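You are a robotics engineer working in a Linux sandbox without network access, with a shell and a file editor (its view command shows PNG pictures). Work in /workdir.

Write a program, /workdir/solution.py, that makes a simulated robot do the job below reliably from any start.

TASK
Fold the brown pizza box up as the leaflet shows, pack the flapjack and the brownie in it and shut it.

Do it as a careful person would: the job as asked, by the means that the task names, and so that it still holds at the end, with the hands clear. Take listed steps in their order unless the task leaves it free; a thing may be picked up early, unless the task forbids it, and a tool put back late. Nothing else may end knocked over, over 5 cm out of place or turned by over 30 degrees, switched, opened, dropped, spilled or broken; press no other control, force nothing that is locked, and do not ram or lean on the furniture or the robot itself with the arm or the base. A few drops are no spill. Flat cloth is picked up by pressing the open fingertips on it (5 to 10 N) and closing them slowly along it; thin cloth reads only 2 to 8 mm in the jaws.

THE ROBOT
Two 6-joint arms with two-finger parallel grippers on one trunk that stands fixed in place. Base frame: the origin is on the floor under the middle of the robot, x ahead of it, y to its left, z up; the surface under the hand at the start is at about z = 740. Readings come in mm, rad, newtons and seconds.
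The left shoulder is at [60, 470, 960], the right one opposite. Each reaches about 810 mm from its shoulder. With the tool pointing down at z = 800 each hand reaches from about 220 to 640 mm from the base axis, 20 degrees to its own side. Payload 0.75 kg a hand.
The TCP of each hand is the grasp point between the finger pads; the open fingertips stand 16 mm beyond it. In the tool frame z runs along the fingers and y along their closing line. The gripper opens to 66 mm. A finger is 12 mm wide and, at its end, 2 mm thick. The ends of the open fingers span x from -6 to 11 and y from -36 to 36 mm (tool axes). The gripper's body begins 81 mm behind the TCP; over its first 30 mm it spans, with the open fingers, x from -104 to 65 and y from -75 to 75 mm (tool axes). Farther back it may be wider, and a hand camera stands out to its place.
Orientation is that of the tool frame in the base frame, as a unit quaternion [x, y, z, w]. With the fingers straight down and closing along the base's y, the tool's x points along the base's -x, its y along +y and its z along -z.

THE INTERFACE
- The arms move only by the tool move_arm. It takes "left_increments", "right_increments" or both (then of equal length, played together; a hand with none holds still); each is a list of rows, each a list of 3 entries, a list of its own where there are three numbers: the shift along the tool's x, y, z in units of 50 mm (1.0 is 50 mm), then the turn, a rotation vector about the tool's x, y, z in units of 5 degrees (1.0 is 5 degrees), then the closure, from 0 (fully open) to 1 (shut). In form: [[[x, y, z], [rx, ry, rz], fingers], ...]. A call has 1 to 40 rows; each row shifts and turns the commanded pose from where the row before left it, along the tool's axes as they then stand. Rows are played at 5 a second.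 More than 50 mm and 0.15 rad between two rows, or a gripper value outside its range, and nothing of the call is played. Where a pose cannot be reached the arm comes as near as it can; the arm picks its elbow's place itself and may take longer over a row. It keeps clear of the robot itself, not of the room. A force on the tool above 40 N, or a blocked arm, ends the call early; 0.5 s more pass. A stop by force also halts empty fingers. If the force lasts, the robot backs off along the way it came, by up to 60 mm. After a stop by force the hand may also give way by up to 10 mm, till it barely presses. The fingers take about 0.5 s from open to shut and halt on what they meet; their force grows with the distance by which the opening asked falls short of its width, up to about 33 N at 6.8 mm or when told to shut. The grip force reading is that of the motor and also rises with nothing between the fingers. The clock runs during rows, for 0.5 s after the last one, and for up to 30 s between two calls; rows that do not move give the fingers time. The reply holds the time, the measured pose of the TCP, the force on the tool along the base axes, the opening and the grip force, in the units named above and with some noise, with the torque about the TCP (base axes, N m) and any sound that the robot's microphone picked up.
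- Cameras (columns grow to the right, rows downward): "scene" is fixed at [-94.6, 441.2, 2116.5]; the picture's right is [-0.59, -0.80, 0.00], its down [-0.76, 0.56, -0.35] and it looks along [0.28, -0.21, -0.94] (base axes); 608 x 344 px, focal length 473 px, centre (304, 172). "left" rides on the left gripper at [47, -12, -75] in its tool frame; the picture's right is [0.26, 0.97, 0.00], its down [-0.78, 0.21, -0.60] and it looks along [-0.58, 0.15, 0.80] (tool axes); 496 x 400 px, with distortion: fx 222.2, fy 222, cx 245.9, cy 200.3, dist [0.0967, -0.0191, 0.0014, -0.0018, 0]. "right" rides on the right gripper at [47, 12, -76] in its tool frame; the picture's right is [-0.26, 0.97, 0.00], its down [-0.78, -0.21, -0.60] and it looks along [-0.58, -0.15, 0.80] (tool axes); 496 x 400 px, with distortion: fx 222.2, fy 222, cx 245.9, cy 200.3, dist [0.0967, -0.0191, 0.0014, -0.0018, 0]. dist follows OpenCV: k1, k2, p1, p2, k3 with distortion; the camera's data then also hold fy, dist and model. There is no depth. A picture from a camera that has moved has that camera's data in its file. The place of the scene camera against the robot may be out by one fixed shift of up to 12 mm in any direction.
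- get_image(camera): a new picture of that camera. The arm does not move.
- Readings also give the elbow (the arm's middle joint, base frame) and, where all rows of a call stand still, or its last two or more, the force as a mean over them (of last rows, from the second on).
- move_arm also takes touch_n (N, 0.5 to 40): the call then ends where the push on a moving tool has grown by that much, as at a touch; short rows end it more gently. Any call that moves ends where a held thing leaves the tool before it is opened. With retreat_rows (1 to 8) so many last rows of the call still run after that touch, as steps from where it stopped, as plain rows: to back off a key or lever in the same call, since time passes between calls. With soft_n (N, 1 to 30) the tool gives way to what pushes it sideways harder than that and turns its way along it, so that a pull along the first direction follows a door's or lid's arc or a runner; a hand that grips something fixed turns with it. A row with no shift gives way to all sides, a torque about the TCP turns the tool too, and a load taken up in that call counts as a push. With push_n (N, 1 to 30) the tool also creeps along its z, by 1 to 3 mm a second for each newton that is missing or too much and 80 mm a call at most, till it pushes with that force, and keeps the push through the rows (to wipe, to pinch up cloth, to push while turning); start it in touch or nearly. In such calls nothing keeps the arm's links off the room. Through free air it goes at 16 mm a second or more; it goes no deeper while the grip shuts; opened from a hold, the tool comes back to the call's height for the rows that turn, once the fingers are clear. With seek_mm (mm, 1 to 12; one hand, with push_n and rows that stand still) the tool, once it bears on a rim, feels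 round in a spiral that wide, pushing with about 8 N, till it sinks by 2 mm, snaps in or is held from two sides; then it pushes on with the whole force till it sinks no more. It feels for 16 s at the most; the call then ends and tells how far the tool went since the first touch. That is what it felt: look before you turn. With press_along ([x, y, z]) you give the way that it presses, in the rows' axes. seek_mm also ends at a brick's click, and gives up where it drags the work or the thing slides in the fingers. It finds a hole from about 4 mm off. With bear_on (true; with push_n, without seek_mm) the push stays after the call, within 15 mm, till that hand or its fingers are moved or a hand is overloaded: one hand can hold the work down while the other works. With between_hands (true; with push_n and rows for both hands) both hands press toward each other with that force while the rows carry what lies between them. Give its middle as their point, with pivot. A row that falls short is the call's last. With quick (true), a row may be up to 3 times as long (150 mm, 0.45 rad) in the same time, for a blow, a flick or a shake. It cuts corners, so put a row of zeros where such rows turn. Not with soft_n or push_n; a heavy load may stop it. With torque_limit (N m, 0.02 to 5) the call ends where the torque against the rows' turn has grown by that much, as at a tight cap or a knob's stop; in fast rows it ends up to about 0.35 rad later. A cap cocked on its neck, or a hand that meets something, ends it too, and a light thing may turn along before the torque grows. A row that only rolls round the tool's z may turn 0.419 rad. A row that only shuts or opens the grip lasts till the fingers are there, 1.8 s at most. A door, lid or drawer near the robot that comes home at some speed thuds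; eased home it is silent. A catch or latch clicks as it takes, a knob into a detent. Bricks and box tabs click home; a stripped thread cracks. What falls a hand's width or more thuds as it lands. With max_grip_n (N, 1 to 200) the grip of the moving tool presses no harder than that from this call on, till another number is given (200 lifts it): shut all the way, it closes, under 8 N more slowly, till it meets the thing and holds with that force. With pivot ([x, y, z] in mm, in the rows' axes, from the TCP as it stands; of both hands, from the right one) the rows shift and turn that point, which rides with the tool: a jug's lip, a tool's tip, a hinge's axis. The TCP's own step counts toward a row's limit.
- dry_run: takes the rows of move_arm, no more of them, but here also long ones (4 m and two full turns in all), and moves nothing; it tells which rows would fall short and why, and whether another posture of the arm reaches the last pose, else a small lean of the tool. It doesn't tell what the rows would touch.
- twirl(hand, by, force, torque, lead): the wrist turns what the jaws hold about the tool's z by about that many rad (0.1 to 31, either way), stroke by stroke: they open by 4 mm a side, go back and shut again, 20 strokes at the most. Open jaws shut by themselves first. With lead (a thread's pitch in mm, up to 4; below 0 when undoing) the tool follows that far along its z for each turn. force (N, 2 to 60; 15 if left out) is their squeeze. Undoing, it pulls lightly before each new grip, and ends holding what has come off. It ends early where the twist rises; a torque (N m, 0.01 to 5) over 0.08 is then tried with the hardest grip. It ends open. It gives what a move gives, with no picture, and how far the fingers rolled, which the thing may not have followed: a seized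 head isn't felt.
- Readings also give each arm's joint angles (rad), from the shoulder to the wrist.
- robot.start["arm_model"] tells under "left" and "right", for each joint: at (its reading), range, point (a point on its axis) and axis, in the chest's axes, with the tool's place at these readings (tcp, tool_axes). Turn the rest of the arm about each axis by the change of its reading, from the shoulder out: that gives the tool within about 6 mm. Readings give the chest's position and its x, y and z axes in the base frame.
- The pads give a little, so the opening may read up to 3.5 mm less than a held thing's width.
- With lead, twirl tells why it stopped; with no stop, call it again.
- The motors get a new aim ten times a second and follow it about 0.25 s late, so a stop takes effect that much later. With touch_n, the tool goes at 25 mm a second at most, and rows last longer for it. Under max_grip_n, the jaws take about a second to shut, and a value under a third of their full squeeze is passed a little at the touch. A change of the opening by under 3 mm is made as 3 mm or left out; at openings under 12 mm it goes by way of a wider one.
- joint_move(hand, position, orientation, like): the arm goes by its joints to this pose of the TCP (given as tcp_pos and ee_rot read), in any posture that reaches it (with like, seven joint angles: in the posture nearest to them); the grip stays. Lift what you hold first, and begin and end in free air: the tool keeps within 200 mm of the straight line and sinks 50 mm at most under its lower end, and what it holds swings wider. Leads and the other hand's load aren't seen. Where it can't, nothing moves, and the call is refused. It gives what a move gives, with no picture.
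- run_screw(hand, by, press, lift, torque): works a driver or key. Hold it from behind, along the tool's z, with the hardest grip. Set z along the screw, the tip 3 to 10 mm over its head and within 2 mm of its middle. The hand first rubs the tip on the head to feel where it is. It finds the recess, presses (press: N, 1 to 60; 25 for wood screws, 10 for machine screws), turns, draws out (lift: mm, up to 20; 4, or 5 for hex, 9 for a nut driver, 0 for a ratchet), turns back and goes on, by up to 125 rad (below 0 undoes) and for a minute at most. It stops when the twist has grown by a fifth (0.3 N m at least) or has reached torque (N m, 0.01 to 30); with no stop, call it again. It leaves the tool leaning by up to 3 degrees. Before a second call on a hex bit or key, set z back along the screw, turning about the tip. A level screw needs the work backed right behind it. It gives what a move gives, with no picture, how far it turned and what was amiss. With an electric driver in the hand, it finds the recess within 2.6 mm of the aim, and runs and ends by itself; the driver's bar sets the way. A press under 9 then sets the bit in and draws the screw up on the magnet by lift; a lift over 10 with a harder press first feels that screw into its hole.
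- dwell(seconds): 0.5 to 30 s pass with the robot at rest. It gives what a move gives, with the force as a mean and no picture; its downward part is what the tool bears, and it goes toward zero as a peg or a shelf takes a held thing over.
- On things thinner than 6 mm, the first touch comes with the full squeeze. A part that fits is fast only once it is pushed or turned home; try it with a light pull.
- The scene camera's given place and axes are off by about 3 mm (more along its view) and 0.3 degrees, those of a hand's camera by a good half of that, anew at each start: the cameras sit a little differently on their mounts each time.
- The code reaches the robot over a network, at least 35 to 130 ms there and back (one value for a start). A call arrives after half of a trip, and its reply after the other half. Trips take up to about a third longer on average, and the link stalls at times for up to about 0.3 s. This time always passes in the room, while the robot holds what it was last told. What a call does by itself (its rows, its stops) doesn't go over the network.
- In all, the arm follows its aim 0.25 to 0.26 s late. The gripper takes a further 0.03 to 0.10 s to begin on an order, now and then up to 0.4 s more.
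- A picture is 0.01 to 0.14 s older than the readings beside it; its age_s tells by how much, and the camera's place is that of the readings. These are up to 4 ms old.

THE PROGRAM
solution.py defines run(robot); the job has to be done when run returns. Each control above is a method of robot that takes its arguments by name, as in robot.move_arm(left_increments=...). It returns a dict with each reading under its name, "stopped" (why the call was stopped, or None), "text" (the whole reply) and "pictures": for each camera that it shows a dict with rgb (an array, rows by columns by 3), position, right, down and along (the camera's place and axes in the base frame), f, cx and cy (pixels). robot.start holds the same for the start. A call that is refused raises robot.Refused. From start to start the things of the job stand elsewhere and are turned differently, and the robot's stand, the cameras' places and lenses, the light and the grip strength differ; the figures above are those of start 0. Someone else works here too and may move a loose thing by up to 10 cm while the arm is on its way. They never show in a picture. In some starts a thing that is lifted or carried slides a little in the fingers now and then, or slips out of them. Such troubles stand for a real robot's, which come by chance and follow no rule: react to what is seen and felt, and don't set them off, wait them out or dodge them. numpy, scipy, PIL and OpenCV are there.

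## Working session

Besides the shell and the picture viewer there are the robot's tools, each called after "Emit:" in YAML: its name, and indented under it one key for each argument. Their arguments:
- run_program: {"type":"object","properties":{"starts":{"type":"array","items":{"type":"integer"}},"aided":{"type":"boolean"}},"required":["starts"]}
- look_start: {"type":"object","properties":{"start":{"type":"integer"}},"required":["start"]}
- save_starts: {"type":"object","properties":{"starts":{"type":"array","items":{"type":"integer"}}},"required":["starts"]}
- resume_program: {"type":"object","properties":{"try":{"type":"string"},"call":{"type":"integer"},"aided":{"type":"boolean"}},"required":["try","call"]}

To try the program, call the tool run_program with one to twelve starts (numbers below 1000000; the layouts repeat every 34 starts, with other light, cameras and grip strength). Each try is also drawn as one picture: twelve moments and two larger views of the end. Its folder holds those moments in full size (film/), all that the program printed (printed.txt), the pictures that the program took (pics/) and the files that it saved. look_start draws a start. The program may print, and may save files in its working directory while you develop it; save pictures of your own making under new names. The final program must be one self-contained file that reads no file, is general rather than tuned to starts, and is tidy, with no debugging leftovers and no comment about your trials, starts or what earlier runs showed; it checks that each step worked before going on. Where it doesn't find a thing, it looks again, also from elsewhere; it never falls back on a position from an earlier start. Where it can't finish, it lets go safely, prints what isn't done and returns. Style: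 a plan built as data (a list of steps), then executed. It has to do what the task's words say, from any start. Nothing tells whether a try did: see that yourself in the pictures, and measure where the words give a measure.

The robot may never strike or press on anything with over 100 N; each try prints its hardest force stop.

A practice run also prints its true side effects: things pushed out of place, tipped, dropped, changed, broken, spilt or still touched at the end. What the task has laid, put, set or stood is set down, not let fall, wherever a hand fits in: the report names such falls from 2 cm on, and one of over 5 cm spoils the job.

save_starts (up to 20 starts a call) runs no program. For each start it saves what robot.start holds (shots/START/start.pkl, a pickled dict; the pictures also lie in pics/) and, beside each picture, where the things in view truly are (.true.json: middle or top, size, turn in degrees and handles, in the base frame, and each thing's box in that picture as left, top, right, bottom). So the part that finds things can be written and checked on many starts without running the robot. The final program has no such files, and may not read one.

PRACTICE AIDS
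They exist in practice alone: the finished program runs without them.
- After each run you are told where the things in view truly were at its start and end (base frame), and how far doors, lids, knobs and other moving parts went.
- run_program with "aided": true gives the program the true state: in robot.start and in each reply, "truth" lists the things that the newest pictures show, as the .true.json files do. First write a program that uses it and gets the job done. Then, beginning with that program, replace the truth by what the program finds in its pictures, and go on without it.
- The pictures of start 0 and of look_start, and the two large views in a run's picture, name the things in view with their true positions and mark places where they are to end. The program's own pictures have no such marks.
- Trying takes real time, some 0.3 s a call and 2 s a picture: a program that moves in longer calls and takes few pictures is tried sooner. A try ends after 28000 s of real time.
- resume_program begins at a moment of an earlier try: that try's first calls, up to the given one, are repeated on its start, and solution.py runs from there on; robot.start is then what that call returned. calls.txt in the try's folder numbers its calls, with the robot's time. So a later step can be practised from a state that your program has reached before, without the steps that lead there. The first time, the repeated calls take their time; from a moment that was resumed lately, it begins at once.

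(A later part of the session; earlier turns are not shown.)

Emit:
run_program:
  starts: [162,163,164,165,166,167,168,169,170,171,172,173]

```text
start 162: the program ran to its end; ended at 1183 s after 441 calls; force stops 0; side effects: none; picture: runs/112_start162/film.png
truly, at the start (base frame, mm): brown pizza box middle [444.0, 67.0, 741.0], turned 8.0 degrees; flapjack middle [314.0, -159.0, 748.0], turned 150.0 degrees; brown pizza box inside top [444.0, 69.0, 743.0], turned 8.0 degrees; brownie middle [439.0, -249.0, 748.0], turned -54.0 degrees; brown pizza box left front ear middle [348.0, -66.0, 741.0], turned to -0.0 degrees (shut 90.0, open 0.0); brown pizza box inner wall middle [471.0, -115.0, 741.0], turned to -0.0 degrees (shut 90.0, open 0.0); brown pizza box wall top middle [467.0, -84.0, 741.0], turned to -0.0 degrees (shut 90.0, open 0.0); brown pizza box front wall middle [462.0, -52.0, 741.0], turned to -0.0 degrees (shut 90.0, open 0.0); brown pizza box left side middle [330.0, 50.0, 741.0], turned to 0.0 degrees (shut 90.0, open 0.0); brown pizza box left back ear middle [313.0, 166.0, 741.0], turned to 0.0 degrees (shut 90.0, open 0.0); brown pizza box back wall middle [427.0, 186.0, 741.0], turned to -0.0 degrees (shut 90.0, open 0.0); brown pizza box right front ear middle [575.0, -33.0, 741.0], turned to -0.0 degrees (shut 90.0, open 0.0); brown pizza box left lid wing middle [306.0, 288.0, 741.0], turned to 0.0 degrees (shut 90.0, open 0.0); brown pizza box lid middle [410.0, 300.0, 741.0], turned to 0.0 degrees (shut 90.0, open 0.0); brown pizza box right side middle [558.0, 84.0, 741.0], turned to -0.0 degrees (shut 90.0, open 0.0); brown pizza box right back ear middle [541.0, 200.0, 741.0], turned to 0.0 degrees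 (shut 90.0, open 0.0)
truly, at the end (base frame, mm): 
truly, parts that move: brown pizza box left front ear turns from 90 (shut) to 0 (open) degrees: -0 at the start, -23 to 151 on the way, 89.6 at the end; brown pizza box inner wall turns from 90 (shut) to 0 (open) degrees: -0 at the start, -0 to 100.7 on the way, 99.3 at the end; brown pizza box wall top turns from 90 (shut) to 0 (open) degrees: -0 at the start, -0.2 to 98.1 on the way, 79.8 at the end; brown pizza box front wall turns from 90 (shut) to 0 (open) degrees: -0 at the start, -2.5 to 90.5 on the way, 89.6 at the end; brown pizza box left side turns from 90 (shut) to 0 (open) degrees: 0 at the start, 0 to 151.7 on the way, 90.3 at the end; brown pizza box left back ear turns from 90 (shut) to 0 (open) degrees: 0 at the start, -47.4 to 149.8 on the way, 89.5 at the end; brown pizza box back wall turns from 90 (shut) to 0 (open) degrees: -0 at the start, -1.3 to 90.4 on the way, 87.9 at the end; brown pizza box right front ear turns from 90 (shut) to 0 (open) degrees: -0 at the start, -34.4 to 151.5 on the way, 89.6 at the end
The box is folded, packed and shut.

start 163: the program ran to its end; ended at 1435 s after 522 calls; force stops 0; side effects: none; picture: runs/112_start163/film.png
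truly, at the start (base frame, mm): brown pizza box middle [327.0, 270.0, 741.0], turned 62.0 degrees; flapjack middle [471.0, 1.0, 748.0], turned 101.0 degrees; brown pizza box inside top [325.0, 271.0, 743.0], turned 62.0 degrees; brownie middle [567.0, 161.0, 748.0], turned -42.0 degrees; leaflet middle [451.0, 588.0, 873.0], turned -46.0 degrees; brown pizza box right side middle [380.0, 372.0, 741.0], turned to -0.0 degrees (shut 90.0, open 0.0); brown pizza box right front ear middle [484.0, 317.0, 741.0], turned to -0.0 degrees (shut 90.0, open 0.0); brown pizza box right back ear middle [276.0, 426.0, 741.0], turned to 0.0 degrees (shut 90.0, open 0.0); brown pizza box front wall middle [433.0, 214.0, 741.0], turned to -0.0 degrees (shut 90.0, open 0.0); brown pizza box back wall middle [220.0, 325.0, 741.0], turned to -0.0 degrees (shut 90.0, open 0.0); brown pizza box wall top middle [462.0, 199.0, 741.0], turned to -0.0 degrees (shut 90.0, open 0.0); brown pizza box inner wall middle [489.0, 185.0, 741.0], turned to -0.0 degrees (shut 90.0, open 0.0); brown pizza box right lid wing middle [163.0, 473.0, 741.0], turned to 0.0 degrees (shut 90.0, open 0.0); brown pizza box left side middle [273.0, 168.0, 741.0], turned to 0.0 degrees (shut 90.0, open 0.0); brown pizza box lid middle [118.0, 378.0, 741.0], turned to 0.0 degrees (shut 90.0, open 0.0); brown pizza box left front ear middle [378.0, 113.0, 741.0], turned to -0.0 degrees (shut 90.0, open 0.0)
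truly, at the end (base frame, mm): leaflet middle [451.0, 588.0, 873.0], turned -46.0 degrees
truly, parts that move: brown pizza box right side turns from 90 (shut) to 0 (open) degrees: -0 at the start, -0 to 156.6 on the way, 89.8 at the end; brown pizza box right front ear turns from 90 (shut) to 0 (open) degrees: -0 at the start, -64.2 to 150 on the way, 89.6 at the end; brown pizza box right back ear turns from 90 (shut) to 0 (open) degrees: 0 at the start, -64.1 to 150.2 on the way, 89.5 at the end; brown pizza box front wall turns from 90 (shut) to 0 (open) degrees: -0 at the start, -1.7 to 90.5 on the way, 89.6 at the end; brown pizza box back wall turns from 90 (shut) to 0 (open) degrees: -0 at the start, -1 to 90.4 on the way, 87.9 at the end; brown pizza box wall top turns from 90 (shut) to 0 (open) degrees: -0 at the start, -0.1 to 97.9 on the way, 81.2 at the end; brown pizza box inner wall turns from 90 (shut) to 0 (open) degrees: -0 at the start, -0.1 to 100.5 on the way, 98 at the end; brown pizza box right lid wing turns from 90 (shut) to 0 (open) degrees: 0 at the start, 0 to 162.4 on the way, 95.8 at the end
pack the flapjack: a thing is not where it was
The box is folded, packed and shut.

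start 164: the program ran to its end; ended at 1182 s after 420 calls; force stops 0; side effects: none; picture: runs/112_start164/film.png
truly, at the start (base frame, mm): brown pizza box middle [430.0, 242.0, 741.0], turned 18.0 degrees; flapjack middle [257.0, -177.0, 748.0], turned -92.0 degrees; brown pizza box inside top [429.0, 244.0, 743.0], turned 18.0 degrees; brownie middle [427.0, -96.0, 748.0], turned -170.0 degrees; brown pizza box left side middle [320.0, 206.0, 741.0], turned to 0.0 degrees (shut 90.0, open 0.0); brown pizza box back wall middle [391.0, 357.0, 741.0], turned to -0.0 degrees (shut 90.0, open 0.0); brown pizza box left back ear middle [283.0, 318.0, 741.0], turned to 0.0 degrees (shut 90.0, open 0.0); brown pizza box right side middle [539.0, 279.0, 741.0], turned to -0.0 degrees (shut 90.0, open 0.0); brown pizza box front wall middle [468.0, 128.0, 741.0], turned to -0.0 degrees (shut 90.0, open 0.0); brown pizza box left front ear middle [358.0, 94.0, 741.0], turned to -0.0 degrees (shut 90.0, open 0.0); brown pizza box right back ear middle [501.0, 390.0, 741.0], turned to 0.0 degrees (shut 90.0, open 0.0); brown pizza box wall top middle [478.0, 98.0, 741.0], turned to -0.0 degrees (shut 90.0, open 0.0); brown pizza box inner wall middle [488.0, 68.0, 741.0], turned to -0.0 degrees (shut 90.0, open 0.0); brown pizza box right front ear middle [576.0, 167.0, 741.0], turned to -0.0 degrees (shut 90.0, open 0.0); brown pizza box lid middle [355.0, 466.0, 741.0], turned to 0.0 degrees (shut 90.0, open 0.0); brown pizza box left lid wing middle [255.0, 436.0, 741.0], turned to 0.0 degrees (shut 90.0, open 0.0)
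truly, at the end (base frame, mm): 
truly, parts that move: brown pizza box left side turns from 90 (shut) to 0 (open) degrees: 0 at the start, 0 to 147.1 on the way, 89.5 at the end; brown pizza box back wall turns from 90 (shut) to 0 (open) degrees: -0 at the start, -1 to 90.4 on the way, 89.5 at the end; brown pizza box left back ear turns from 90 (shut) to 0 (open) degrees: 0 at the start, -28.2 to 150.2 on the way, 89.6 at the end; brown pizza box right side turns from 90 (shut) to 0 (open) degrees: -0 at the start, -0 to 159.7 on the way, 91.3 at the end; brown pizza box front wall turns from 90 (shut) to 0 (open) degrees: -0 at the start, -1.2 to 90.5 on the way, 89.6 at the end; brown pizza box left front ear turns from 90 (shut) to 0 (open) degrees: -0 at the start, -28.3 to 150.3 on the way, 89.6 at the end; brown pizza box right back ear turns from 90 (shut) to 0 (open) degrees: 0 at the start, -73.9 to 150.9 on the way, 89.6 at the end; brown pizza box wall top turns from 90 (shut) to 0 (open) degrees: -0 at the start, -0.2 to 97.9 on the way, 80.6 at the end
The box is folded, packed and shut.

start 165: the program ran to its end; ended at 1190 s after 440 calls; force stops 0; side effects: none; picture: runs/112_start165/film.png
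truly, at the start (base frame, mm): brown pizza box middle [302.0, -12.0, 741.0], turned 31.0 degrees; flapjack middle [264.0, -317.0, 748.0], turned 109.0 degrees; brown pizza box inside top [301.0, -10.0, 743.0], turned 31.0 degrees; brownie middle [488.0, -258.0, 748.0], turned -17.0 degrees; brown pizza box right side middle [401.0, 48.0, 741.0], turned to -0.0 degrees (shut 90.0, open 0.0); brown pizza box front wall middle [365.0, -114.0, 741.0], turned to -0.0 degrees (shut 90.0, open 0.0); brown pizza box right front ear middle [462.0, -52.0, 741.0], turned to -0.0 degrees (shut 90.0, open 0.0); brown pizza box wall top middle [381.0, -142.0, 741.0], turned to -0.0 degrees (shut 90.0, open 0.0); brown pizza box back wall middle [240.0, 91.0, 741.0], turned to -0.0 degrees (shut 90.0, open 0.0); brown pizza box left side middle [204.0, -72.0, 741.0], turned to 0.0 degrees (shut 90.0, open 0.0); brown pizza box inner wall middle [398.0, -169.0, 741.0], turned to -0.0 degrees (shut 90.0, open 0.0); brown pizza box right back ear middle [339.0, 149.0, 741.0], turned to 0.0 degrees (shut 90.0, open 0.0); brown pizza box left front ear middle [265.0, -172.0, 741.0], turned to -0.0 degrees (shut 90.0, open 0.0); brown pizza box lid middle [180.0, 189.0, 741.0], turned to -0.0 degrees (shut 90.0, open 0.0); brown pizza box right lid wing middle [267.0, 247.0, 741.0], turned to 0.0 degrees (shut 90.0, open 0.0); leaflet middle [667.0, 104.0, 873.0], turned -91.0 degrees
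truly, at the end (base frame, mm): 
truly, parts that move: brown pizza box right side turns from 90 (shut) to 0 (open) degrees: -0 at the start, -0 to 158.4 on the way, 91.2 at the end; brown pizza box front wall turns from 90 (shut) to 0 (open) degrees: -0 at the start, -0.8 to 90.5 on the way, 89.6 at the end; brown pizza box right front ear turns from 90 (shut) to 0 (open) degrees: -0 at the start, -69.9 to 150.3 on the way, 89.6 at the end; brown pizza box wall top turns from 90 (shut) to 0 (open) degrees: -0 at the start, -0.2 to 98.6 on the way, 82.8 at the end; brown pizza box back wall turns from 90 (shut) to 0 (open) degrees: -0 at the start, -0.9 to 90.4 on the way, 87.9 at the end; brown pizza box left side turns from 90 (shut) to 0 (open) degrees: 0 at the start, 0 to 154.9 on the way, 90.8 at the end; brown pizza box inner wall turns from 90 (shut) to 0 (open) degrees: -0 at the start, -0 to 100.1 on the way, 96.4 at the end; brown pizza box right back ear turns from 90 (shut) to 0 (open) degrees: 0 at the start, -69.8 to 150.3 on the way, 89.5 at the end
The box is folded, packed and shut.

start 166: the program ran to its end; ended at 1317 s after 484 calls; force stops 0; side effects: none; picture: runs/112_start166/film.png
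truly, at the start (base frame, mm): brown pizza box middle [336.0, 120.0, 741.0], turned -13.0 degrees; flapjack middle [332.0, -333.0, 748.0], turned 157.0 degrees; brown pizza box inside top [337.0, 122.0, 743.0], turned -13.0 degrees; brownie middle [516.0, -157.0, 748.0], turned 83.0 degrees; brown pizza box front wall middle [309.0, 3.0, 741.0], turned to -0.0 degrees (shut 90.0, open 0.0); brown pizza box right side middle [449.0, 94.0, 741.0], turned to -0.0 degrees (shut 90.0, open 0.0); brown pizza box wall top middle [302.0, -28.0, 741.0], turned to -0.0 degrees (shut 90.0, open 0.0); brown pizza box right front ear middle [421.0, -20.0, 741.0], turned to -0.0 degrees (shut 90.0, open 0.0); brown pizza box left side middle [224.0, 147.0, 741.0], turned to 0.0 degrees (shut 90.0, open 0.0); brown pizza box inner wall middle [294.0, -58.0, 741.0], turned to -0.0 degrees (shut 90.0, open 0.0); brown pizza box left front ear middle [198.0, 32.0, 741.0], turned to -0.0 degrees (shut 90.0, open 0.0); brown pizza box back wall middle [364.0, 238.0, 741.0], turned to -0.0 degrees (shut 90.0, open 0.0); brown pizza box right back ear middle [475.0, 209.0, 741.0], turned to 0.0 degrees (shut 90.0, open 0.0); brown pizza box left back ear middle [251.0, 261.0, 741.0], turned to 0.0 degrees (shut 90.0, open 0.0); leaflet middle [659.0, 167.0, 873.0], turned -90.0 degrees; brown pizza box lid middle [390.0, 349.0, 741.0], turned to 0.0 degrees (shut 90.0, open 0.0)
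truly, at the end (base frame, mm): 
truly, parts that move: brown pizza box front wall turns from 90 (shut) to 0 (open) degrees: -0 at the start, -1.1 to 90.5 on the way, 89.6 at the end; brown pizza box right side turns from 90 (shut) to 0 (open) degrees: -0 at the start, -0 to 149 on the way, 89.6 at the end; brown pizza box wall top turns from 90 (shut) to 0 (open) degrees: -0 at the start, -0.1 to 98 on the way, 81.7 at the end; brown pizza box right front ear turns from 90 (shut) to 0 (open) degrees: -0 at the start, -36.4 to 149.5 on the way, 89.6 at the end; brown pizza box left side turns from 90 (shut) to 0 (open) degrees: 0 at the start, 0 to 152.8 on the way, 89.7 at the end; brown pizza box inner wall turns from 90 (shut) to 0 (open) degrees: -0 at the start, -0 to 99.9 on the way, 97.5 at the end; brown pizza box left front ear turns from 90 (shut) to 0 (open) degrees: -0 at the start, -51.5 to 150.8 on the way, 89.6 at the end; brown pizza box back wall turns from 90 (shut) to 0 (open) degrees: -0 at the start, -1.3 to 90.4 on the way, 88.7 at the end
The box is folded, packed and shut.

start 167: the program ran to its end; ended at 1442 s after 545 calls; force stops 0; side effects: none; picture: runs/112_start167/film.png
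truly, at the start (base frame, mm): brown pizza box middle [324.0, 270.0, 741.0], turned 69.0 degrees; flapjack middle [518.0, 56.0, 748.0], turned 14.0 degrees; brown pizza box inside top [323.0, 271.0, 743.0], turned 69.0 degrees; brownie middle [611.0, 117.0, 748.0], turned -174.0 degrees; brown pizza box left side middle [283.0, 162.0, 741.0], turned to 0.0 degrees (shut 90.0, open 0.0); brown pizza box back wall middle [212.0, 313.0, 741.0], turned to -0.0 degrees (shut 90.0, open 0.0); brown pizza box right side middle [365.0, 378.0, 741.0], turned to -0.0 degrees (shut 90.0, open 0.0); brown pizza box front wall middle [437.0, 227.0, 741.0], turned to -0.0 degrees (shut 90.0, open 0.0); brown pizza box wall top middle [466.0, 216.0, 741.0], turned to -0.0 degrees (shut 90.0, open 0.0); brown pizza box left back ear middle [173.0, 204.0, 741.0], turned to 0.0 degrees (shut 90.0, open 0.0); brown pizza box right back ear middle [255.0, 419.0, 741.0], turned to 0.0 degrees (shut 90.0, open 0.0); brown pizza box left front ear middle [393.0, 121.0, 741.0], turned to -0.0 degrees (shut 90.0, open 0.0); brown pizza box right front ear middle [475.0, 336.0, 741.0], turned to -0.0 degrees (shut 90.0, open 0.0); brown pizza box inner wall middle [496.0, 205.0, 741.0], turned to -0.0 degrees (shut 90.0, open 0.0); brown pizza box lid middle [104.0, 354.0, 741.0], turned to 0.0 degrees (shut 90.0, open 0.0); brown pizza box right lid wing middle [138.0, 453.0, 741.0], turned to 0.0 degrees (shut 90.0, open 0.0)
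truly, at the end (base frame, mm): leaflet middle [505.0, 596.0, 873.0], turned -46.0 degrees
truly, parts that move: brown pizza box left side turns from 90 (shut) to 0 (open) degrees: 0 at the start, 0 to 153.4 on the way, 90.8 at the end; brown pizza box back wall turns from 90 (shut) to 0 (open) degrees: -0 at the start, -1.1 to 90.4 on the way, 90 at the end; brown pizza box right side turns from 90 (shut) to 0 (open) degrees: -0 at the start, -0 to 157.1 on the way, 89.5 at the end; brown pizza box front wall turns from 90 (shut) to 0 (open) degrees: -0 at the start, -1.4 to 90.5 on the way, 89.6 at the end; brown pizza box wall top turns from 90 (shut) to 0 (open) degrees: -0 at the start, -0.2 to 97.9 on the way, 80.7 at the end; brown pizza box left back ear turns from 90 (shut) to 0 (open) degrees: 0 at the start, -53.5 to 150.1 on the way, 89.6 at the end; brown pizza box right back ear turns from 90 (shut) to 0 (open) degrees: 0 at the start, -65.6 to 149.6 on the way, 89.6 at the end; brown pizza box left front ear turns from 90 (shut) to 0 (open) degrees: -0 at the start, -53.6 to 150.7 on the way, 89.6 at the end
fold up the right wall: stopped in row 4 (left hand): the held thing left the tool; the commanded pose is now the measured one
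pack the flapjack: stopped in row 5 (left hand): the held thing left the tool; the commanded pose is now the measured one
The box is folded, packed and shut.

start 168: the program ran to its end; ended at 1312 s after 460 calls; force stops 0; side effects: none; picture: runs/112_start168/film.png
truly, at the start (base frame, mm): brown pizza box middle [263.0, 238.0, 741.0], turned 41.0 degrees; flapjack middle [357.0, -34.0, 748.0], turned -137.0 degrees; brown pizza box inside top [262.0, 239.0, 743.0], turned 41.0 degrees; brownie middle [496.0, 30.0, 748.0], turned -174.0 degrees; leaflet middle [407.0, 541.0, 873.0], turned -47.0 degrees; brown pizza box right back ear middle [273.0, 402.0, 741.0], turned to 0.0 degrees (shut 90.0, open 0.0); brown pizza box right side middle [350.0, 314.0, 741.0], turned to -0.0 degrees (shut 90.0, open 0.0); brown pizza box inner wall middle [384.0, 100.0, 741.0], turned to -0.0 degrees (shut 90.0, open 0.0); brown pizza box wall top middle [363.0, 123.0, 741.0], turned to -0.0 degrees (shut 90.0, open 0.0); brown pizza box front wall middle [342.0, 147.0, 741.0], turned to -0.0 degrees (shut 90.0, open 0.0); brown pizza box right lid wing middle [185.0, 487.0, 741.0], turned to 0.0 degrees (shut 90.0, open 0.0); brown pizza box back wall middle [184.0, 329.0, 741.0], turned to -0.0 degrees (shut 90.0, open 0.0); brown pizza box right front ear middle [427.0, 225.0, 741.0], turned to -0.0 degrees (shut 90.0, open 0.0); brown pizza box lid middle [109.0, 415.0, 741.0], turned to 0.0 degrees (shut 90.0, open 0.0); brown pizza box left side middle [177.0, 162.0, 741.0], turned to 0.0 degrees (shut 90.0, open 0.0)
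truly, at the end (base frame, mm): leaflet middle [408.0, 541.0, 873.0], turned -47.0 degrees
truly, parts that move: brown pizza box right back ear turns from 90 (shut) to 0 (open) degrees: 0 at the start, -71.6 to 149.4 on the way, 89.5 at the end; brown pizza box right side turns from 90 (shut) to 0 (open) degrees: -0 at the start, -0 to 159 on the way, 90.8 at the end; brown pizza box inner wall turns from 90 (shut) to 0 (open) degrees: -0 at the start, -0 to 100.1 on the way, 98.2 at the end; brown pizza box wall top turns from 90 (shut) to 0 (open) degrees: -0 at the start, -0.2 to 98.2 on the way, 81 at the end; brown pizza box front wall turns from 90 (shut) to 0 (open) degrees: -0 at the start, -0.3 to 90.5 on the way, 89.6 at the end; brown pizza box right lid wing turns from 90 (shut) to 0 (open) degrees: 0 at the start, 0 to 161 on the way, 95 at the end; brown pizza box back wall turns from 90 (shut) to 0 (open) degrees: -0 at the start, -1.7 to 90.4 on the way, 87.9 at the end; brown pizza box right front ear turns from 90 (shut) to 0 (open) degrees: -0 at the start, -71.7 to 150 on the way, 89.6 at the end
The box is folded, packed and shut.

start 169: the program ran to its end; ended at 1238 s after 427 calls; force stops 0; side effects: none; picture: runs/112_start169/film.png
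truly, at the start (base frame, mm): brown pizza box middle [415.0, 46.0, 741.0], turned 20.0 degrees; flapjack middle [325.0, -251.0, 748.0], turned -125.0 degrees; brown pizza box inside top [414.0, 48.0, 743.0], turned 20.0 degrees; brownie middle [436.0, -408.0, 748.0], turned -123.0 degrees; brown pizza box left side middle [306.0, 7.0, 741.0], turned to 0.0 degrees (shut 90.0, open 0.0); brown pizza box left back ear middle [266.0, 118.0, 741.0], turned to 0.0 degrees (shut 90.0, open 0.0); brown pizza box left front ear middle [347.0, -103.0, 741.0], turned to -0.0 degrees (shut 90.0, open 0.0); brown pizza box back wall middle [374.0, 159.0, 741.0], turned to -0.0 degrees (shut 90.0, open 0.0); brown pizza box inner wall middle [477.0, -126.0, 741.0], turned to -0.0 degrees (shut 90.0, open 0.0); brown pizza box wall top middle [467.0, -97.0, 741.0], turned to -0.0 degrees (shut 90.0, open 0.0); brown pizza box front wall middle [456.0, -67.0, 741.0], turned to -0.0 degrees (shut 90.0, open 0.0); brown pizza box left lid wing middle [235.0, 235.0, 741.0], turned to 0.0 degrees (shut 90.0, open 0.0); brown pizza box right side middle [523.0, 86.0, 741.0], turned to -0.0 degrees (shut 90.0, open 0.0); brown pizza box lid middle [334.0, 268.0, 741.0], turned to 0.0 degrees (shut 90.0, open 0.0); brown pizza box right back ear middle [483.0, 196.0, 741.0], turned to 0.0 degrees (shut 90.0, open 0.0); brown pizza box right front ear middle [563.0, -25.0, 741.0], turned to -0.0 degrees (shut 90.0, open 0.0)
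truly, at the end (base frame, mm): 
truly, parts that move: brown pizza box left side turns from 90 (shut) to 0 (open) degrees: 0 at the start, 0 to 153.2 on the way, 91.2 at the end; brown pizza box left back ear turns from 90 (shut) to 0 (open) degrees: 0 at the start, -52.9 to 151.5 on the way, 89.5 at the end; brown pizza box left front ear turns from 90 (shut) to 0 (open) degrees: -0 at the start, -52.9 to 150.2 on the way, 89.6 at the end; brown pizza box back wall turns from 90 (shut) to 0 (open) degrees: -0 at the start, -1.2 to 90.4 on the way, 87.9 at the end; brown pizza box inner wall turns from 90 (shut) to 0 (open) degrees: -0 at the start, -0 to 99.3 on the way, 96.1 at the end; brown pizza box wall top turns from 90 (shut) to 0 (open) degrees: -0 at the start, -0.1 to 98.4 on the way, 83.1 at the end; brown pizza box front wall turns from 90 (shut) to 0 (open) degrees: -0 at the start, -2.5 to 90.6 on the way, 89.6 at the end; brown pizza box left lid wing turns from 90 (shut) to 0 (open) degrees: 0 at the start, 0 to 156.1 on the way, 92.2 at the end
pack the brownie: a thing is not where it was
The box is folded, packed and shut.

start 170: the program ran to its end; ended at 1389 s after 519 calls; force stops 0; side effects: none; picture: runs/112_start170/film.png
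truly, at the start (base frame, mm): brown pizza box middle [312.0, 179.0, 741.0], turned 24.0 degrees; flapjack middle [475.0, -83.0, 748.0], turned 42.0 degrees; brown pizza box inside top [311.0, 180.0, 743.0], turned 24.0 degrees; brownie middle [370.0, -205.0, 748.0], turned -156.0 degrees; brown pizza box right side middle [417.0, 226.0, 741.0], turned to -0.0 degrees (shut 90.0, open 0.0); brown pizza box right front ear middle [465.0, 118.0, 741.0], turned to -0.0 degrees (shut 90.0, open 0.0); brown pizza box right back ear middle [368.0, 333.0, 741.0], turned to 0.0 degrees (shut 90.0, open 0.0); brown pizza box inner wall middle [387.0, 11.0, 741.0], turned to -0.0 degrees (shut 90.0, open 0.0); brown pizza box left front ear middle [255.0, 24.0, 741.0], turned to -0.0 degrees (shut 90.0, open 0.0); brown pizza box front wall middle [361.0, 69.0, 741.0], turned to -0.0 degrees (shut 90.0, open 0.0); brown pizza box wall top middle [374.0, 40.0, 741.0], turned to -0.0 degrees (shut 90.0, open 0.0); brown pizza box back wall middle [262.0, 289.0, 741.0], turned to -0.0 degrees (shut 90.0, open 0.0); leaflet middle [667.0, 308.0, 873.0], turned -90.0 degrees; brown pizza box left side middle [206.0, 132.0, 741.0], turned to 0.0 degrees (shut 90.0, open 0.0); brown pizza box right lid wing middle [309.0, 439.0, 741.0], turned to 0.0 degrees (shut 90.0, open 0.0); brown pizza box lid middle [215.0, 394.0, 741.0], turned to 0.0 degrees (shut 90.0, open 0.0)
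truly, at the end (base frame, mm): 
truly, parts that move: brown pizza box right side turns from 90 (shut) to 0 (open) degrees: -0 at the start, -0 to 155.3 on the way, 90.5 at the end; brown pizza box right front ear turns from 90 (shut) to 0 (open) degrees: -0 at the start, -59.5 to 149.9 on the way, 89.6 at the end; brown pizza box right back ear turns from 90 (shut) to 0 (open) degrees: 0 at the start, -59.5 to 149.9 on the way, 89.5 at the end; brown pizza box inner wall turns from 90 (shut) to 0 (open) degrees: -0 at the start, -0 to 100.3 on the way, 98.9 at the end; brown pizza box left front ear turns from 90 (shut) to 0 (open) degrees: -0 at the start, -54.4 to 151.2 on the way, 89.6 at the end; brown pizza box front wall turns from 90 (shut) to 0 (open) degrees: -0 at the start, -1.1 to 90.5 on the way, 89.6 at the end; brown pizza box wall top turns from 90 (shut) to 0 (open) degrees: -0 at the start, -0.2 to 98.2 on the way, 80.3 at the end; brown pizza box back wall turns from 90 (shut) to 0 (open) degrees: -0 at the start, -1.1 to 90.4 on the way, 87.9 at the end
fold up the right wall: a thing is not where it was
fold up the right wall: stopped in row 5 (right hand): the held thing left the tool; the commanded pose is now the measured one
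The box is folded, packed and shut.

start 171: the program ran to its end; ended at 1278 s after 444 calls; force stops 0; side effects: none; picture: runs/112_start171/film.png
truly, at the start (base frame, mm): brown pizza box middle [353.0, 118.0, 741.0], turned 39.0 degrees; flapjack middle [399.0, -146.0, 748.0], turned -160.0 degrees; brown pizza box inside top [352.0, 120.0, 743.0], turned 39.0 degrees; brownie middle [634.0, 119.0, 748.0], turned 34.0 degrees; brown pizza box left front ear middle [338.0, -46.0, 741.0], turned to -0.0 degrees (shut 90.0, open 0.0); leaflet middle [513.0, 435.0, 873.0], turned -45.0 degrees; brown pizza box wall top middle [449.0, 0.0, 741.0], turned to -0.0 degrees (shut 90.0, open 0.0); brown pizza box inner wall middle [469.0, -24.0, 741.0], turned to -0.0 degrees (shut 90.0, open 0.0); brown pizza box front wall middle [429.0, 25.0, 741.0], turned to -0.0 degrees (shut 90.0, open 0.0); brown pizza box left side middle [264.0, 45.0, 741.0], turned to 0.0 degrees (shut 90.0, open 0.0); brown pizza box right back ear middle [368.0, 282.0, 741.0], turned to 0.0 degrees (shut 90.0, open 0.0); brown pizza box right side middle [442.0, 191.0, 741.0], turned to -0.0 degrees (shut 90.0, open 0.0); brown pizza box right lid wing middle [283.0, 369.0, 741.0], turned to 0.0 degrees (shut 90.0, open 0.0); brown pizza box back wall middle [277.0, 211.0, 741.0], turned to -0.0 degrees (shut 90.0, open 0.0); brown pizza box lid middle [205.0, 301.0, 741.0], turned to 0.0 degrees (shut 90.0, open 0.0); brown pizza box right front ear middle [517.0, 100.0, 741.0], turned to -0.0 degrees (shut 90.0, open 0.0)
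truly, at the end (base frame, mm): leaflet middle [513.0, 435.0, 873.0], turned -45.0 degrees
truly, parts that move: brown pizza box left front ear turns from 90 (shut) to 0 (open) degrees: -0 at the start, -56.8 to 151.1 on the way, 89.6 at the end; brown pizza box wall top turns from 90 (shut) to 0 (open) degrees: -0 at the start, -0.2 to 98.5 on the way, 80.2 at the end; brown pizza box inner wall turns from 90 (shut) to 0 (open) degrees: -0 at the start, -0 to 100.3 on the way, 99 at the end; brown pizza box front wall turns from 90 (shut) to 0 (open) degrees: -0 at the start, -0.1 to 90.5 on the way, 89.6 at the end; brown pizza box left side turns from 90 (shut) to 0 (open) degrees: 0 at the start, 0 to 154.3 on the way, 91.3 at the end; brown pizza box right back ear turns from 90 (shut) to 0 (open) degrees: 0 at the start, -69.7 to 151.6 on the way, 89.5 at the end; brown pizza box right side turns from 90 (shut) to 0 (open) degrees: -0 at the start, -0 to 158.4 on the way, 90.7 at the end; brown pizza box right lid wing turns from 90 (shut) to 0 (open) degrees: 0 at the start, 0 to 156.2 on the way, 92.4 at the end
The box is folded, packed and shut.

start 172: the program ran to its end; ended at 1348 s after 487 calls; force stops 0; side effects: none; picture: runs/112_start172/film.png
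truly, at the start (base frame, mm): brown pizza box middle [390.0, 108.0, 741.0], turned -23.0 degrees; flapjack middle [318.0, -188.0, 748.0], turned -95.0 degrees; brown pizza box inside top [391.0, 110.0, 743.0], turned -23.0 degrees; brownie middle [556.0, -246.0, 748.0], turned -80.0 degrees; brown pizza box inner wall middle [319.0, -61.0, 741.0], turned to -0.0 degrees (shut 90.0, open 0.0); brown pizza box left front ear middle [239.0, 44.0, 741.0], turned to -0.0 degrees (shut 90.0, open 0.0); brown pizza box front wall middle [344.0, -3.0, 741.0], turned to -0.0 degrees (shut 90.0, open 0.0); brown pizza box wall top middle [331.0, -32.0, 741.0], turned to -0.0 degrees (shut 90.0, open 0.0); brown pizza box right front ear middle [451.0, -45.0, 741.0], turned to -0.0 degrees (shut 90.0, open 0.0); brown pizza box left side middle [284.0, 153.0, 741.0], turned to 0.0 degrees (shut 90.0, open 0.0); brown pizza box right side middle [496.0, 64.0, 741.0], turned to -0.0 degrees (shut 90.0, open 0.0); brown pizza box left back ear middle [330.0, 261.0, 741.0], turned to 0.0 degrees (shut 90.0, open 0.0); brown pizza box back wall middle [437.0, 219.0, 741.0], turned to -0.0 degrees (shut 90.0, open 0.0); brown pizza box right back ear middle [542.0, 172.0, 741.0], turned to 0.0 degrees (shut 90.0, open 0.0)
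truly, at the end (base frame, mm): 
truly, parts that move: brown pizza box inner wall turns from 90 (shut) to 0 (open) degrees: -0 at the start, -0 to 100.3 on the way, 97.8 at the end; brown pizza box left front ear turns from 90 (shut) to 0 (open) degrees: -0 at the start, -67.7 to 151 on the way, 89.6 at the end; brown pizza box front wall turns from 90 (shut) to 0 (open) degrees: -0 at the start, -0.5 to 90.5 on the way, 89.6 at the end; brown pizza box wall top turns from 90 (shut) to 0 (open) degrees: -0 at the start, -0.2 to 98 on the way, 81.4 at the end; brown pizza box right front ear turns from 90 (shut) to 0 (open) degrees: -0 at the start, -73.9 to 150.8 on the way, 89.6 at the end; brown pizza box left side turns from 90 (shut) to 0 (open) degrees: 0 at the start, 0 to 157.7 on the way, 91 at the end; brown pizza box right side turns from 90 (shut) to 0 (open) degrees: -0 at the start, -0 to 159.7 on the way, 90.4 at the end; brown pizza box left back ear turns from 90 (shut) to 0 (open) degrees: 0 at the start, -67.6 to 148.2 on the way, 89.5 at the end
fold up the right wall: a thing is not where it was
The box is folded, packed and shut.

start 173: the program ran to its end; ended at 1204 s after 441 calls; force stops 0; side effects: none; picture: runs/112_start173/film.png
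truly, at the start (base frame, mm): brown pizza box middle [421.0, 111.0, 741.0], turned 4.0 degrees; flapjack middle [328.0, -304.0, 748.0], turned 114.0 degrees; brown pizza box inside top [421.0, 113.0, 743.0], turned 4.0 degrees; brownie middle [611.0, -190.0, 748.0], turned -136.0 degrees; brown pizza box left side middle [306.0, 103.0, 741.0], turned to 0.0 degrees (shut 90.0, open 0.0); brown pizza box left front ear middle [315.0, -15.0, 741.0], turned to -0.0 degrees (shut 90.0, open 0.0); brown pizza box front wall middle [430.0, -9.0, 741.0], turned to -0.0 degrees (shut 90.0, open 0.0); brown pizza box left back ear middle [297.0, 220.0, 741.0], turned to 0.0 degrees (shut 90.0, open 0.0); brown pizza box wall top middle [432.0, -41.0, 741.0], turned to -0.0 degrees (shut 90.0, open 0.0); brown pizza box inner wall middle [434.0, -72.0, 741.0], turned to -0.0 degrees (shut 90.0, open 0.0); brown pizza box back wall middle [412.0, 231.0, 741.0], turned to -0.0 degrees (shut 90.0, open 0.0); brown pizza box right side middle [536.0, 120.0, 741.0], turned to -0.0 degrees (shut 90.0, open 0.0); brown pizza box right front ear middle [544.0, 2.0, 741.0], turned to -0.0 degrees (shut 90.0, open 0.0); brown pizza box left lid wing middle [299.0, 342.0, 741.0], turned to 0.0 degrees (shut 90.0, open 0.0); brown pizza box right back ear middle [527.0, 237.0, 741.0], turned to 0.0 degrees (shut 90.0, open 0.0); brown pizza box lid middle [403.0, 346.0, 741.0], turned to 0.0 degrees (shut 90.0, open 0.0)
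truly, at the end (base frame, mm): 
truly, parts that move: brown pizza box left side turns from 90 (shut) to 0 (open) degrees: 0 at the start, 0 to 157.8 on the way, 90 at the end; brown pizza box left front ear turns from 90 (shut) to 0 (open) degrees: -0 at the start, -67.8 to 149.4 on the way, 89.6 at the end; brown pizza box front wall turns from 90 (shut) to 0 (open) degrees: -0 at the start, -0.7 to 90.5 on the way, 89.6 at the end; brown pizza box left back ear turns from 90 (shut) to 0 (open) degrees: 0 at the start, -67.8 to 148.3 on the way, 89.5 at the end; brown pizza box wall top turns from 90 (shut) to 0 (open) degrees: -0 at the start, -0.1 to 98.2 on the way, 81.8 at the end; brown pizza box inner wall turns from 90 (shut) to 0 (open) degrees: -0 at the start, -0 to 100.2 on the way, 97.4 at the end; brown pizza box back wall turns from 90 (shut) to 0 (open) degrees: -0 at the start, -1.1 to 90.4 on the way, 87.9 at the end; brown pizza box right side turns from 90 (shut) to 0 (open) degrees: -0 at the start, -0 to 158 on the way, 90.5 at the end
The box is folded, packed and shut.
```

```bash
cd /workdir; cat dev/ends.py; python3 dev/ends.py 112; ls runs/112_start162 runs/112_start162/film
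```

```text
"""ends.py RUN: for each start, the picture with both bars packed and the last two pictures"""
import sys,glob,cv2,numpy as np,json
run=sys.argv[1];rows=[]
def score(im):
    "brownie-dark pixels and flapjack-bright pixels in the middle"
    c=im[60:300,110:390].astype(int);b,g,r=c[...,0],c[...,1],c[...,2]
    return ((r>1.25*g)&(r<110)&(r>30)).sum()
for d in sorted(glob.glob(f'/workdir/runs/{run}_start*'),key=lambda s:int(s.split('start')[-1])):
    fs=sorted([f for f in glob.glob(d+'/pics/*.png') if 'scene' not in f],key=lambda f:int(f.split('/')[-1].split('_')[0]))
    ims=[cv2.imread(f) for f in fs[-11:]]
    high=[k for k,f in enumerate(fs[-11:-3]) if json.load(open(f[:-4]+'.json'))['position'][2]>1020]
    k=max(high or [0],key=lambda k:score(ims[k])*(1+k*.1))
    t=[cv2.resize(im[20:340,68:428],(216,192),interpolation=cv2.INTER_AREA) for im in (ims[k],ims[-2],ims[-1])]
    cv2.putText(t[0],d.split('start')[-1],(4,16),0,.55,(0,255,255),2);rows.append(np.hstack(t))
if len(rows)%2: rows.append(rows[0]*0)
cv2.imwrite('/tmp/m.png',np.vstack([np.hstack(rows[k:k+2]) for k in range(0,len(rows),2)]))
runs/112_start162:
calls.txt
film
film.png
pics
printed.txt
solution.py

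runs/112_start162/film:
00_0s.png
01_43s.png
02_70s.png
03_144s.png
04_204s.png
05_257s.png
06_366s.png
07_468s.png
08_654s.png
09_910s.png
10_1012s.png
11_1183s.png
```

View /tmp/m.png

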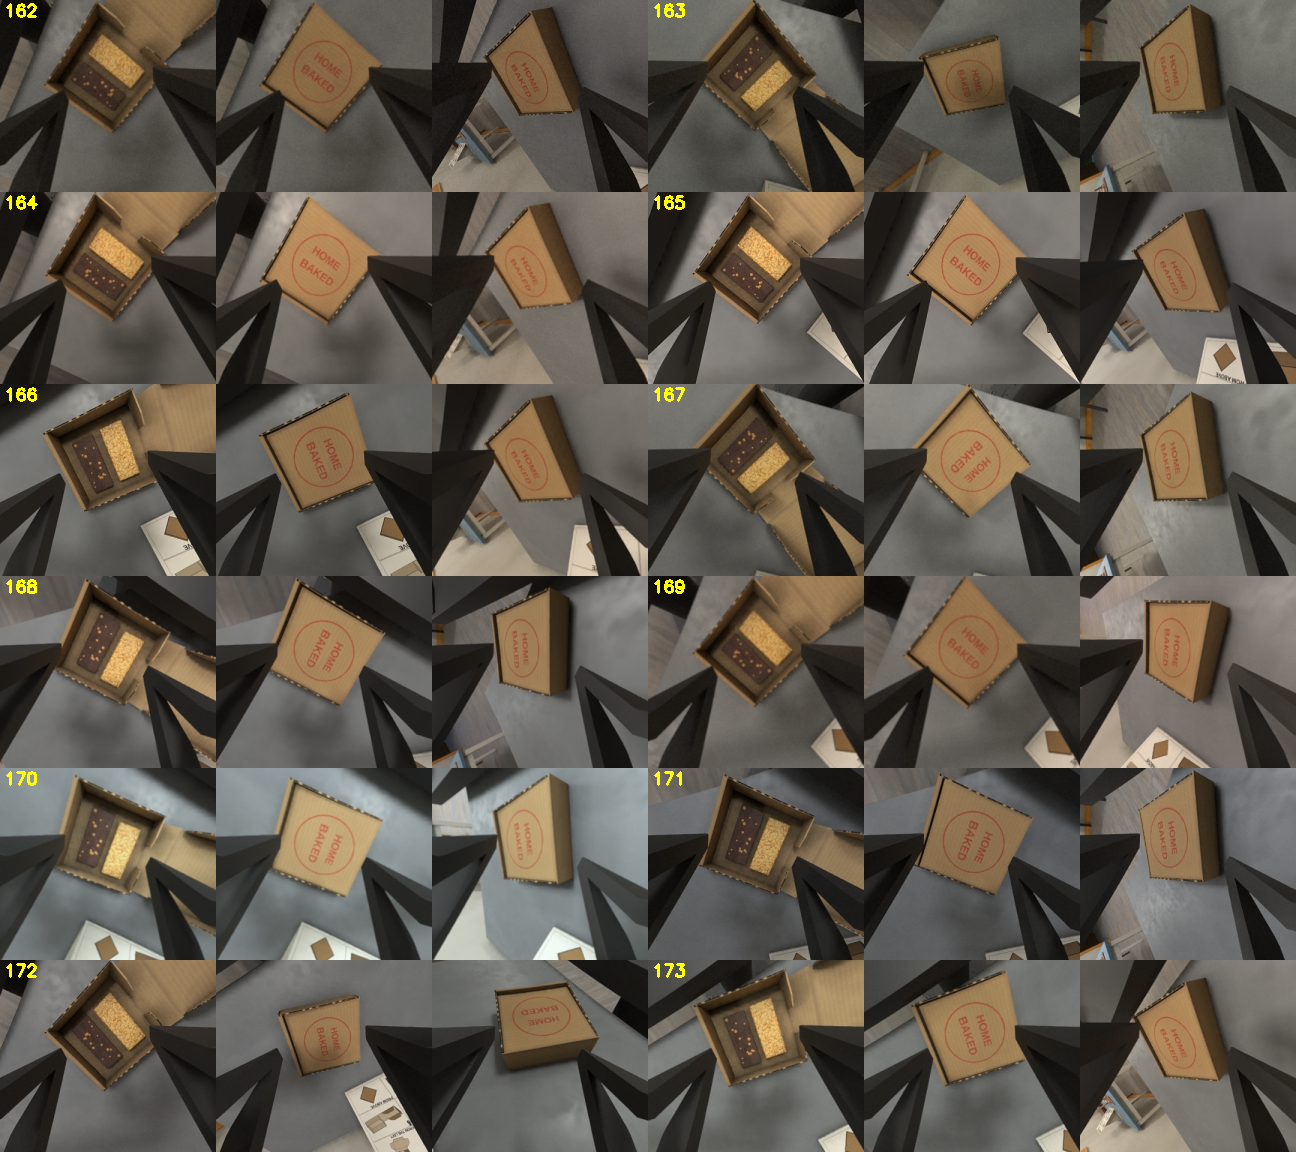

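View /workdir/runs/112_start167/film.png

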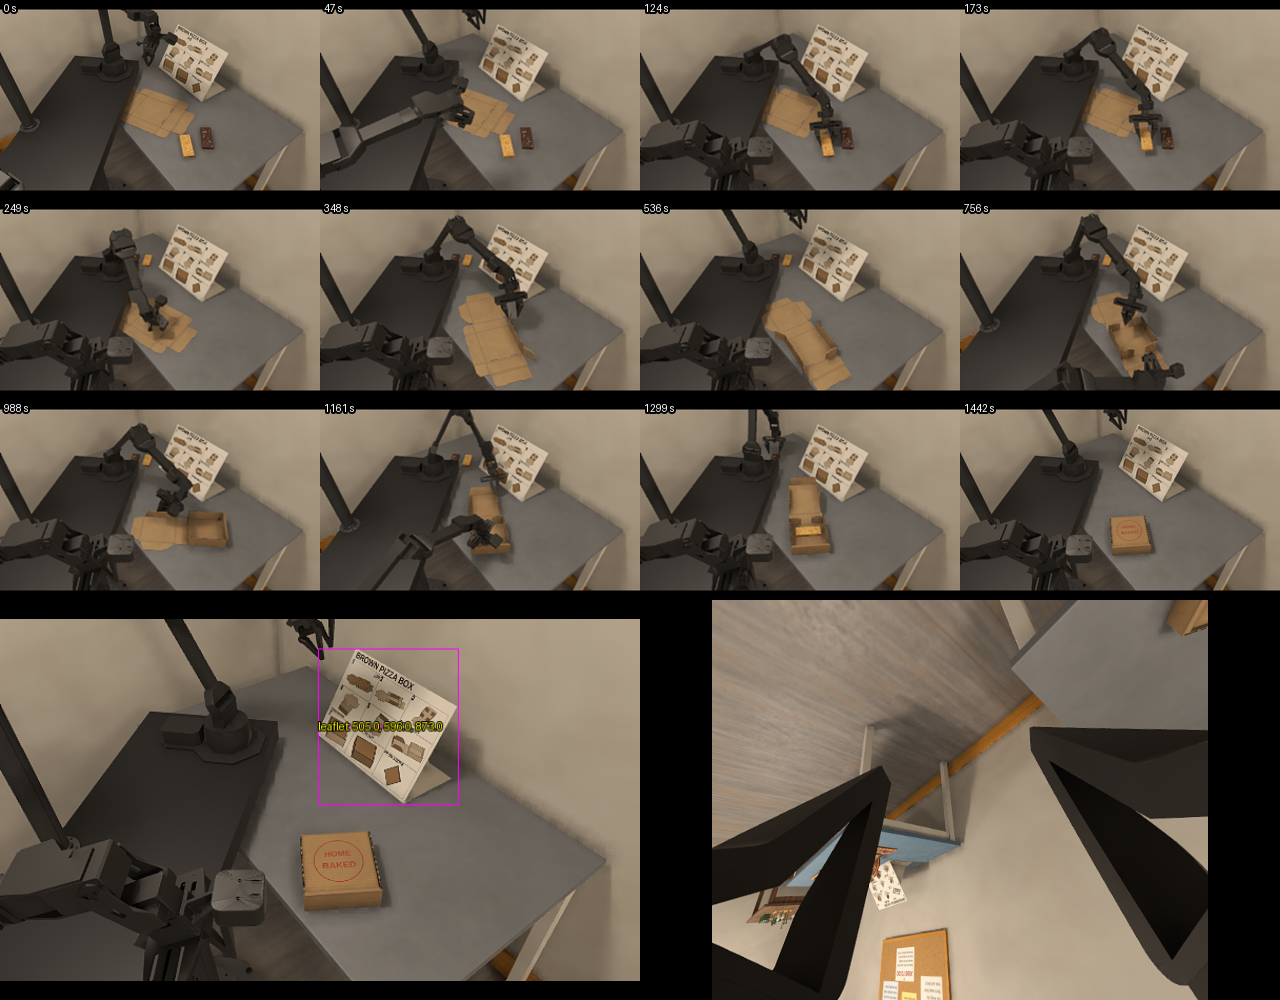

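```bash
cd /workdir; for d in runs/112_start*; do echo "$d: $(tr '\n' '|' < $d/printed.txt | cut -c1-260)"; done; md5sum solution.py runs/112_start173/solution.py; grep -nE "open\(|pickle|truth|import os|import sys|print\(" solution.py
```

```text
runs/112_start162: The box is folded, packed and shut.|
runs/112_start163: pack the flapjack: a thing is not where it was|The box is folded, packed and shut.|
runs/112_start164: The box is folded, packed and shut.|
runs/112_start165: The box is folded, packed and shut.|
runs/112_start166: The box is folded, packed and shut.|
runs/112_start167: fold up the right wall: stopped in row 4 (left hand): the held thing left the tool; the commanded pose is now the measured one|pack the flapjack: stopped in row 5 (left hand): the held thing left the tool; the commanded pose is now the measured one|The box is 
runs/112_start168: The box is folded, packed and shut.|
runs/112_start169: pack the brownie: a thing is not where it was|The box is folded, packed and shut.|
runs/112_start170: fold up the right wall: a thing is not where it was|fold up the right wall: stopped in row 5 (right hand): the held thing left the tool; the commanded pose is now the measured one|The box is folded, packed and shut.|
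runs/112_start171: The box is folded, packed and shut.|
runs/112_start172: fold up the right wall: a thing is not where it was|The box is folded, packed and shut.|
runs/112_start173: The box is folded, packed and shut.|
69e665bb0b05bcbdcfe8aba12a8800bb  solution.py
69e665bb0b05bcbdcfe8aba12a8800bb  runs/112_start173/solution.py
568:    def in_the_open(self, points):
592:        pixels[~self.in_the_open(points)] = -9
623:    shows = (abs(facing) > .12 * norm(along, axis=1)) & view.in_the_open(world(shape.rim, 0))
2568:            print(f'{step.title}: {trouble}')
2588:            print(f'{step.title}: {trouble}')
2603:        print('The box is folded, packed and shut.')
2605:        print(f'Given up: {trouble}. Not done:', '; '.join(step.title for step in plan))
```

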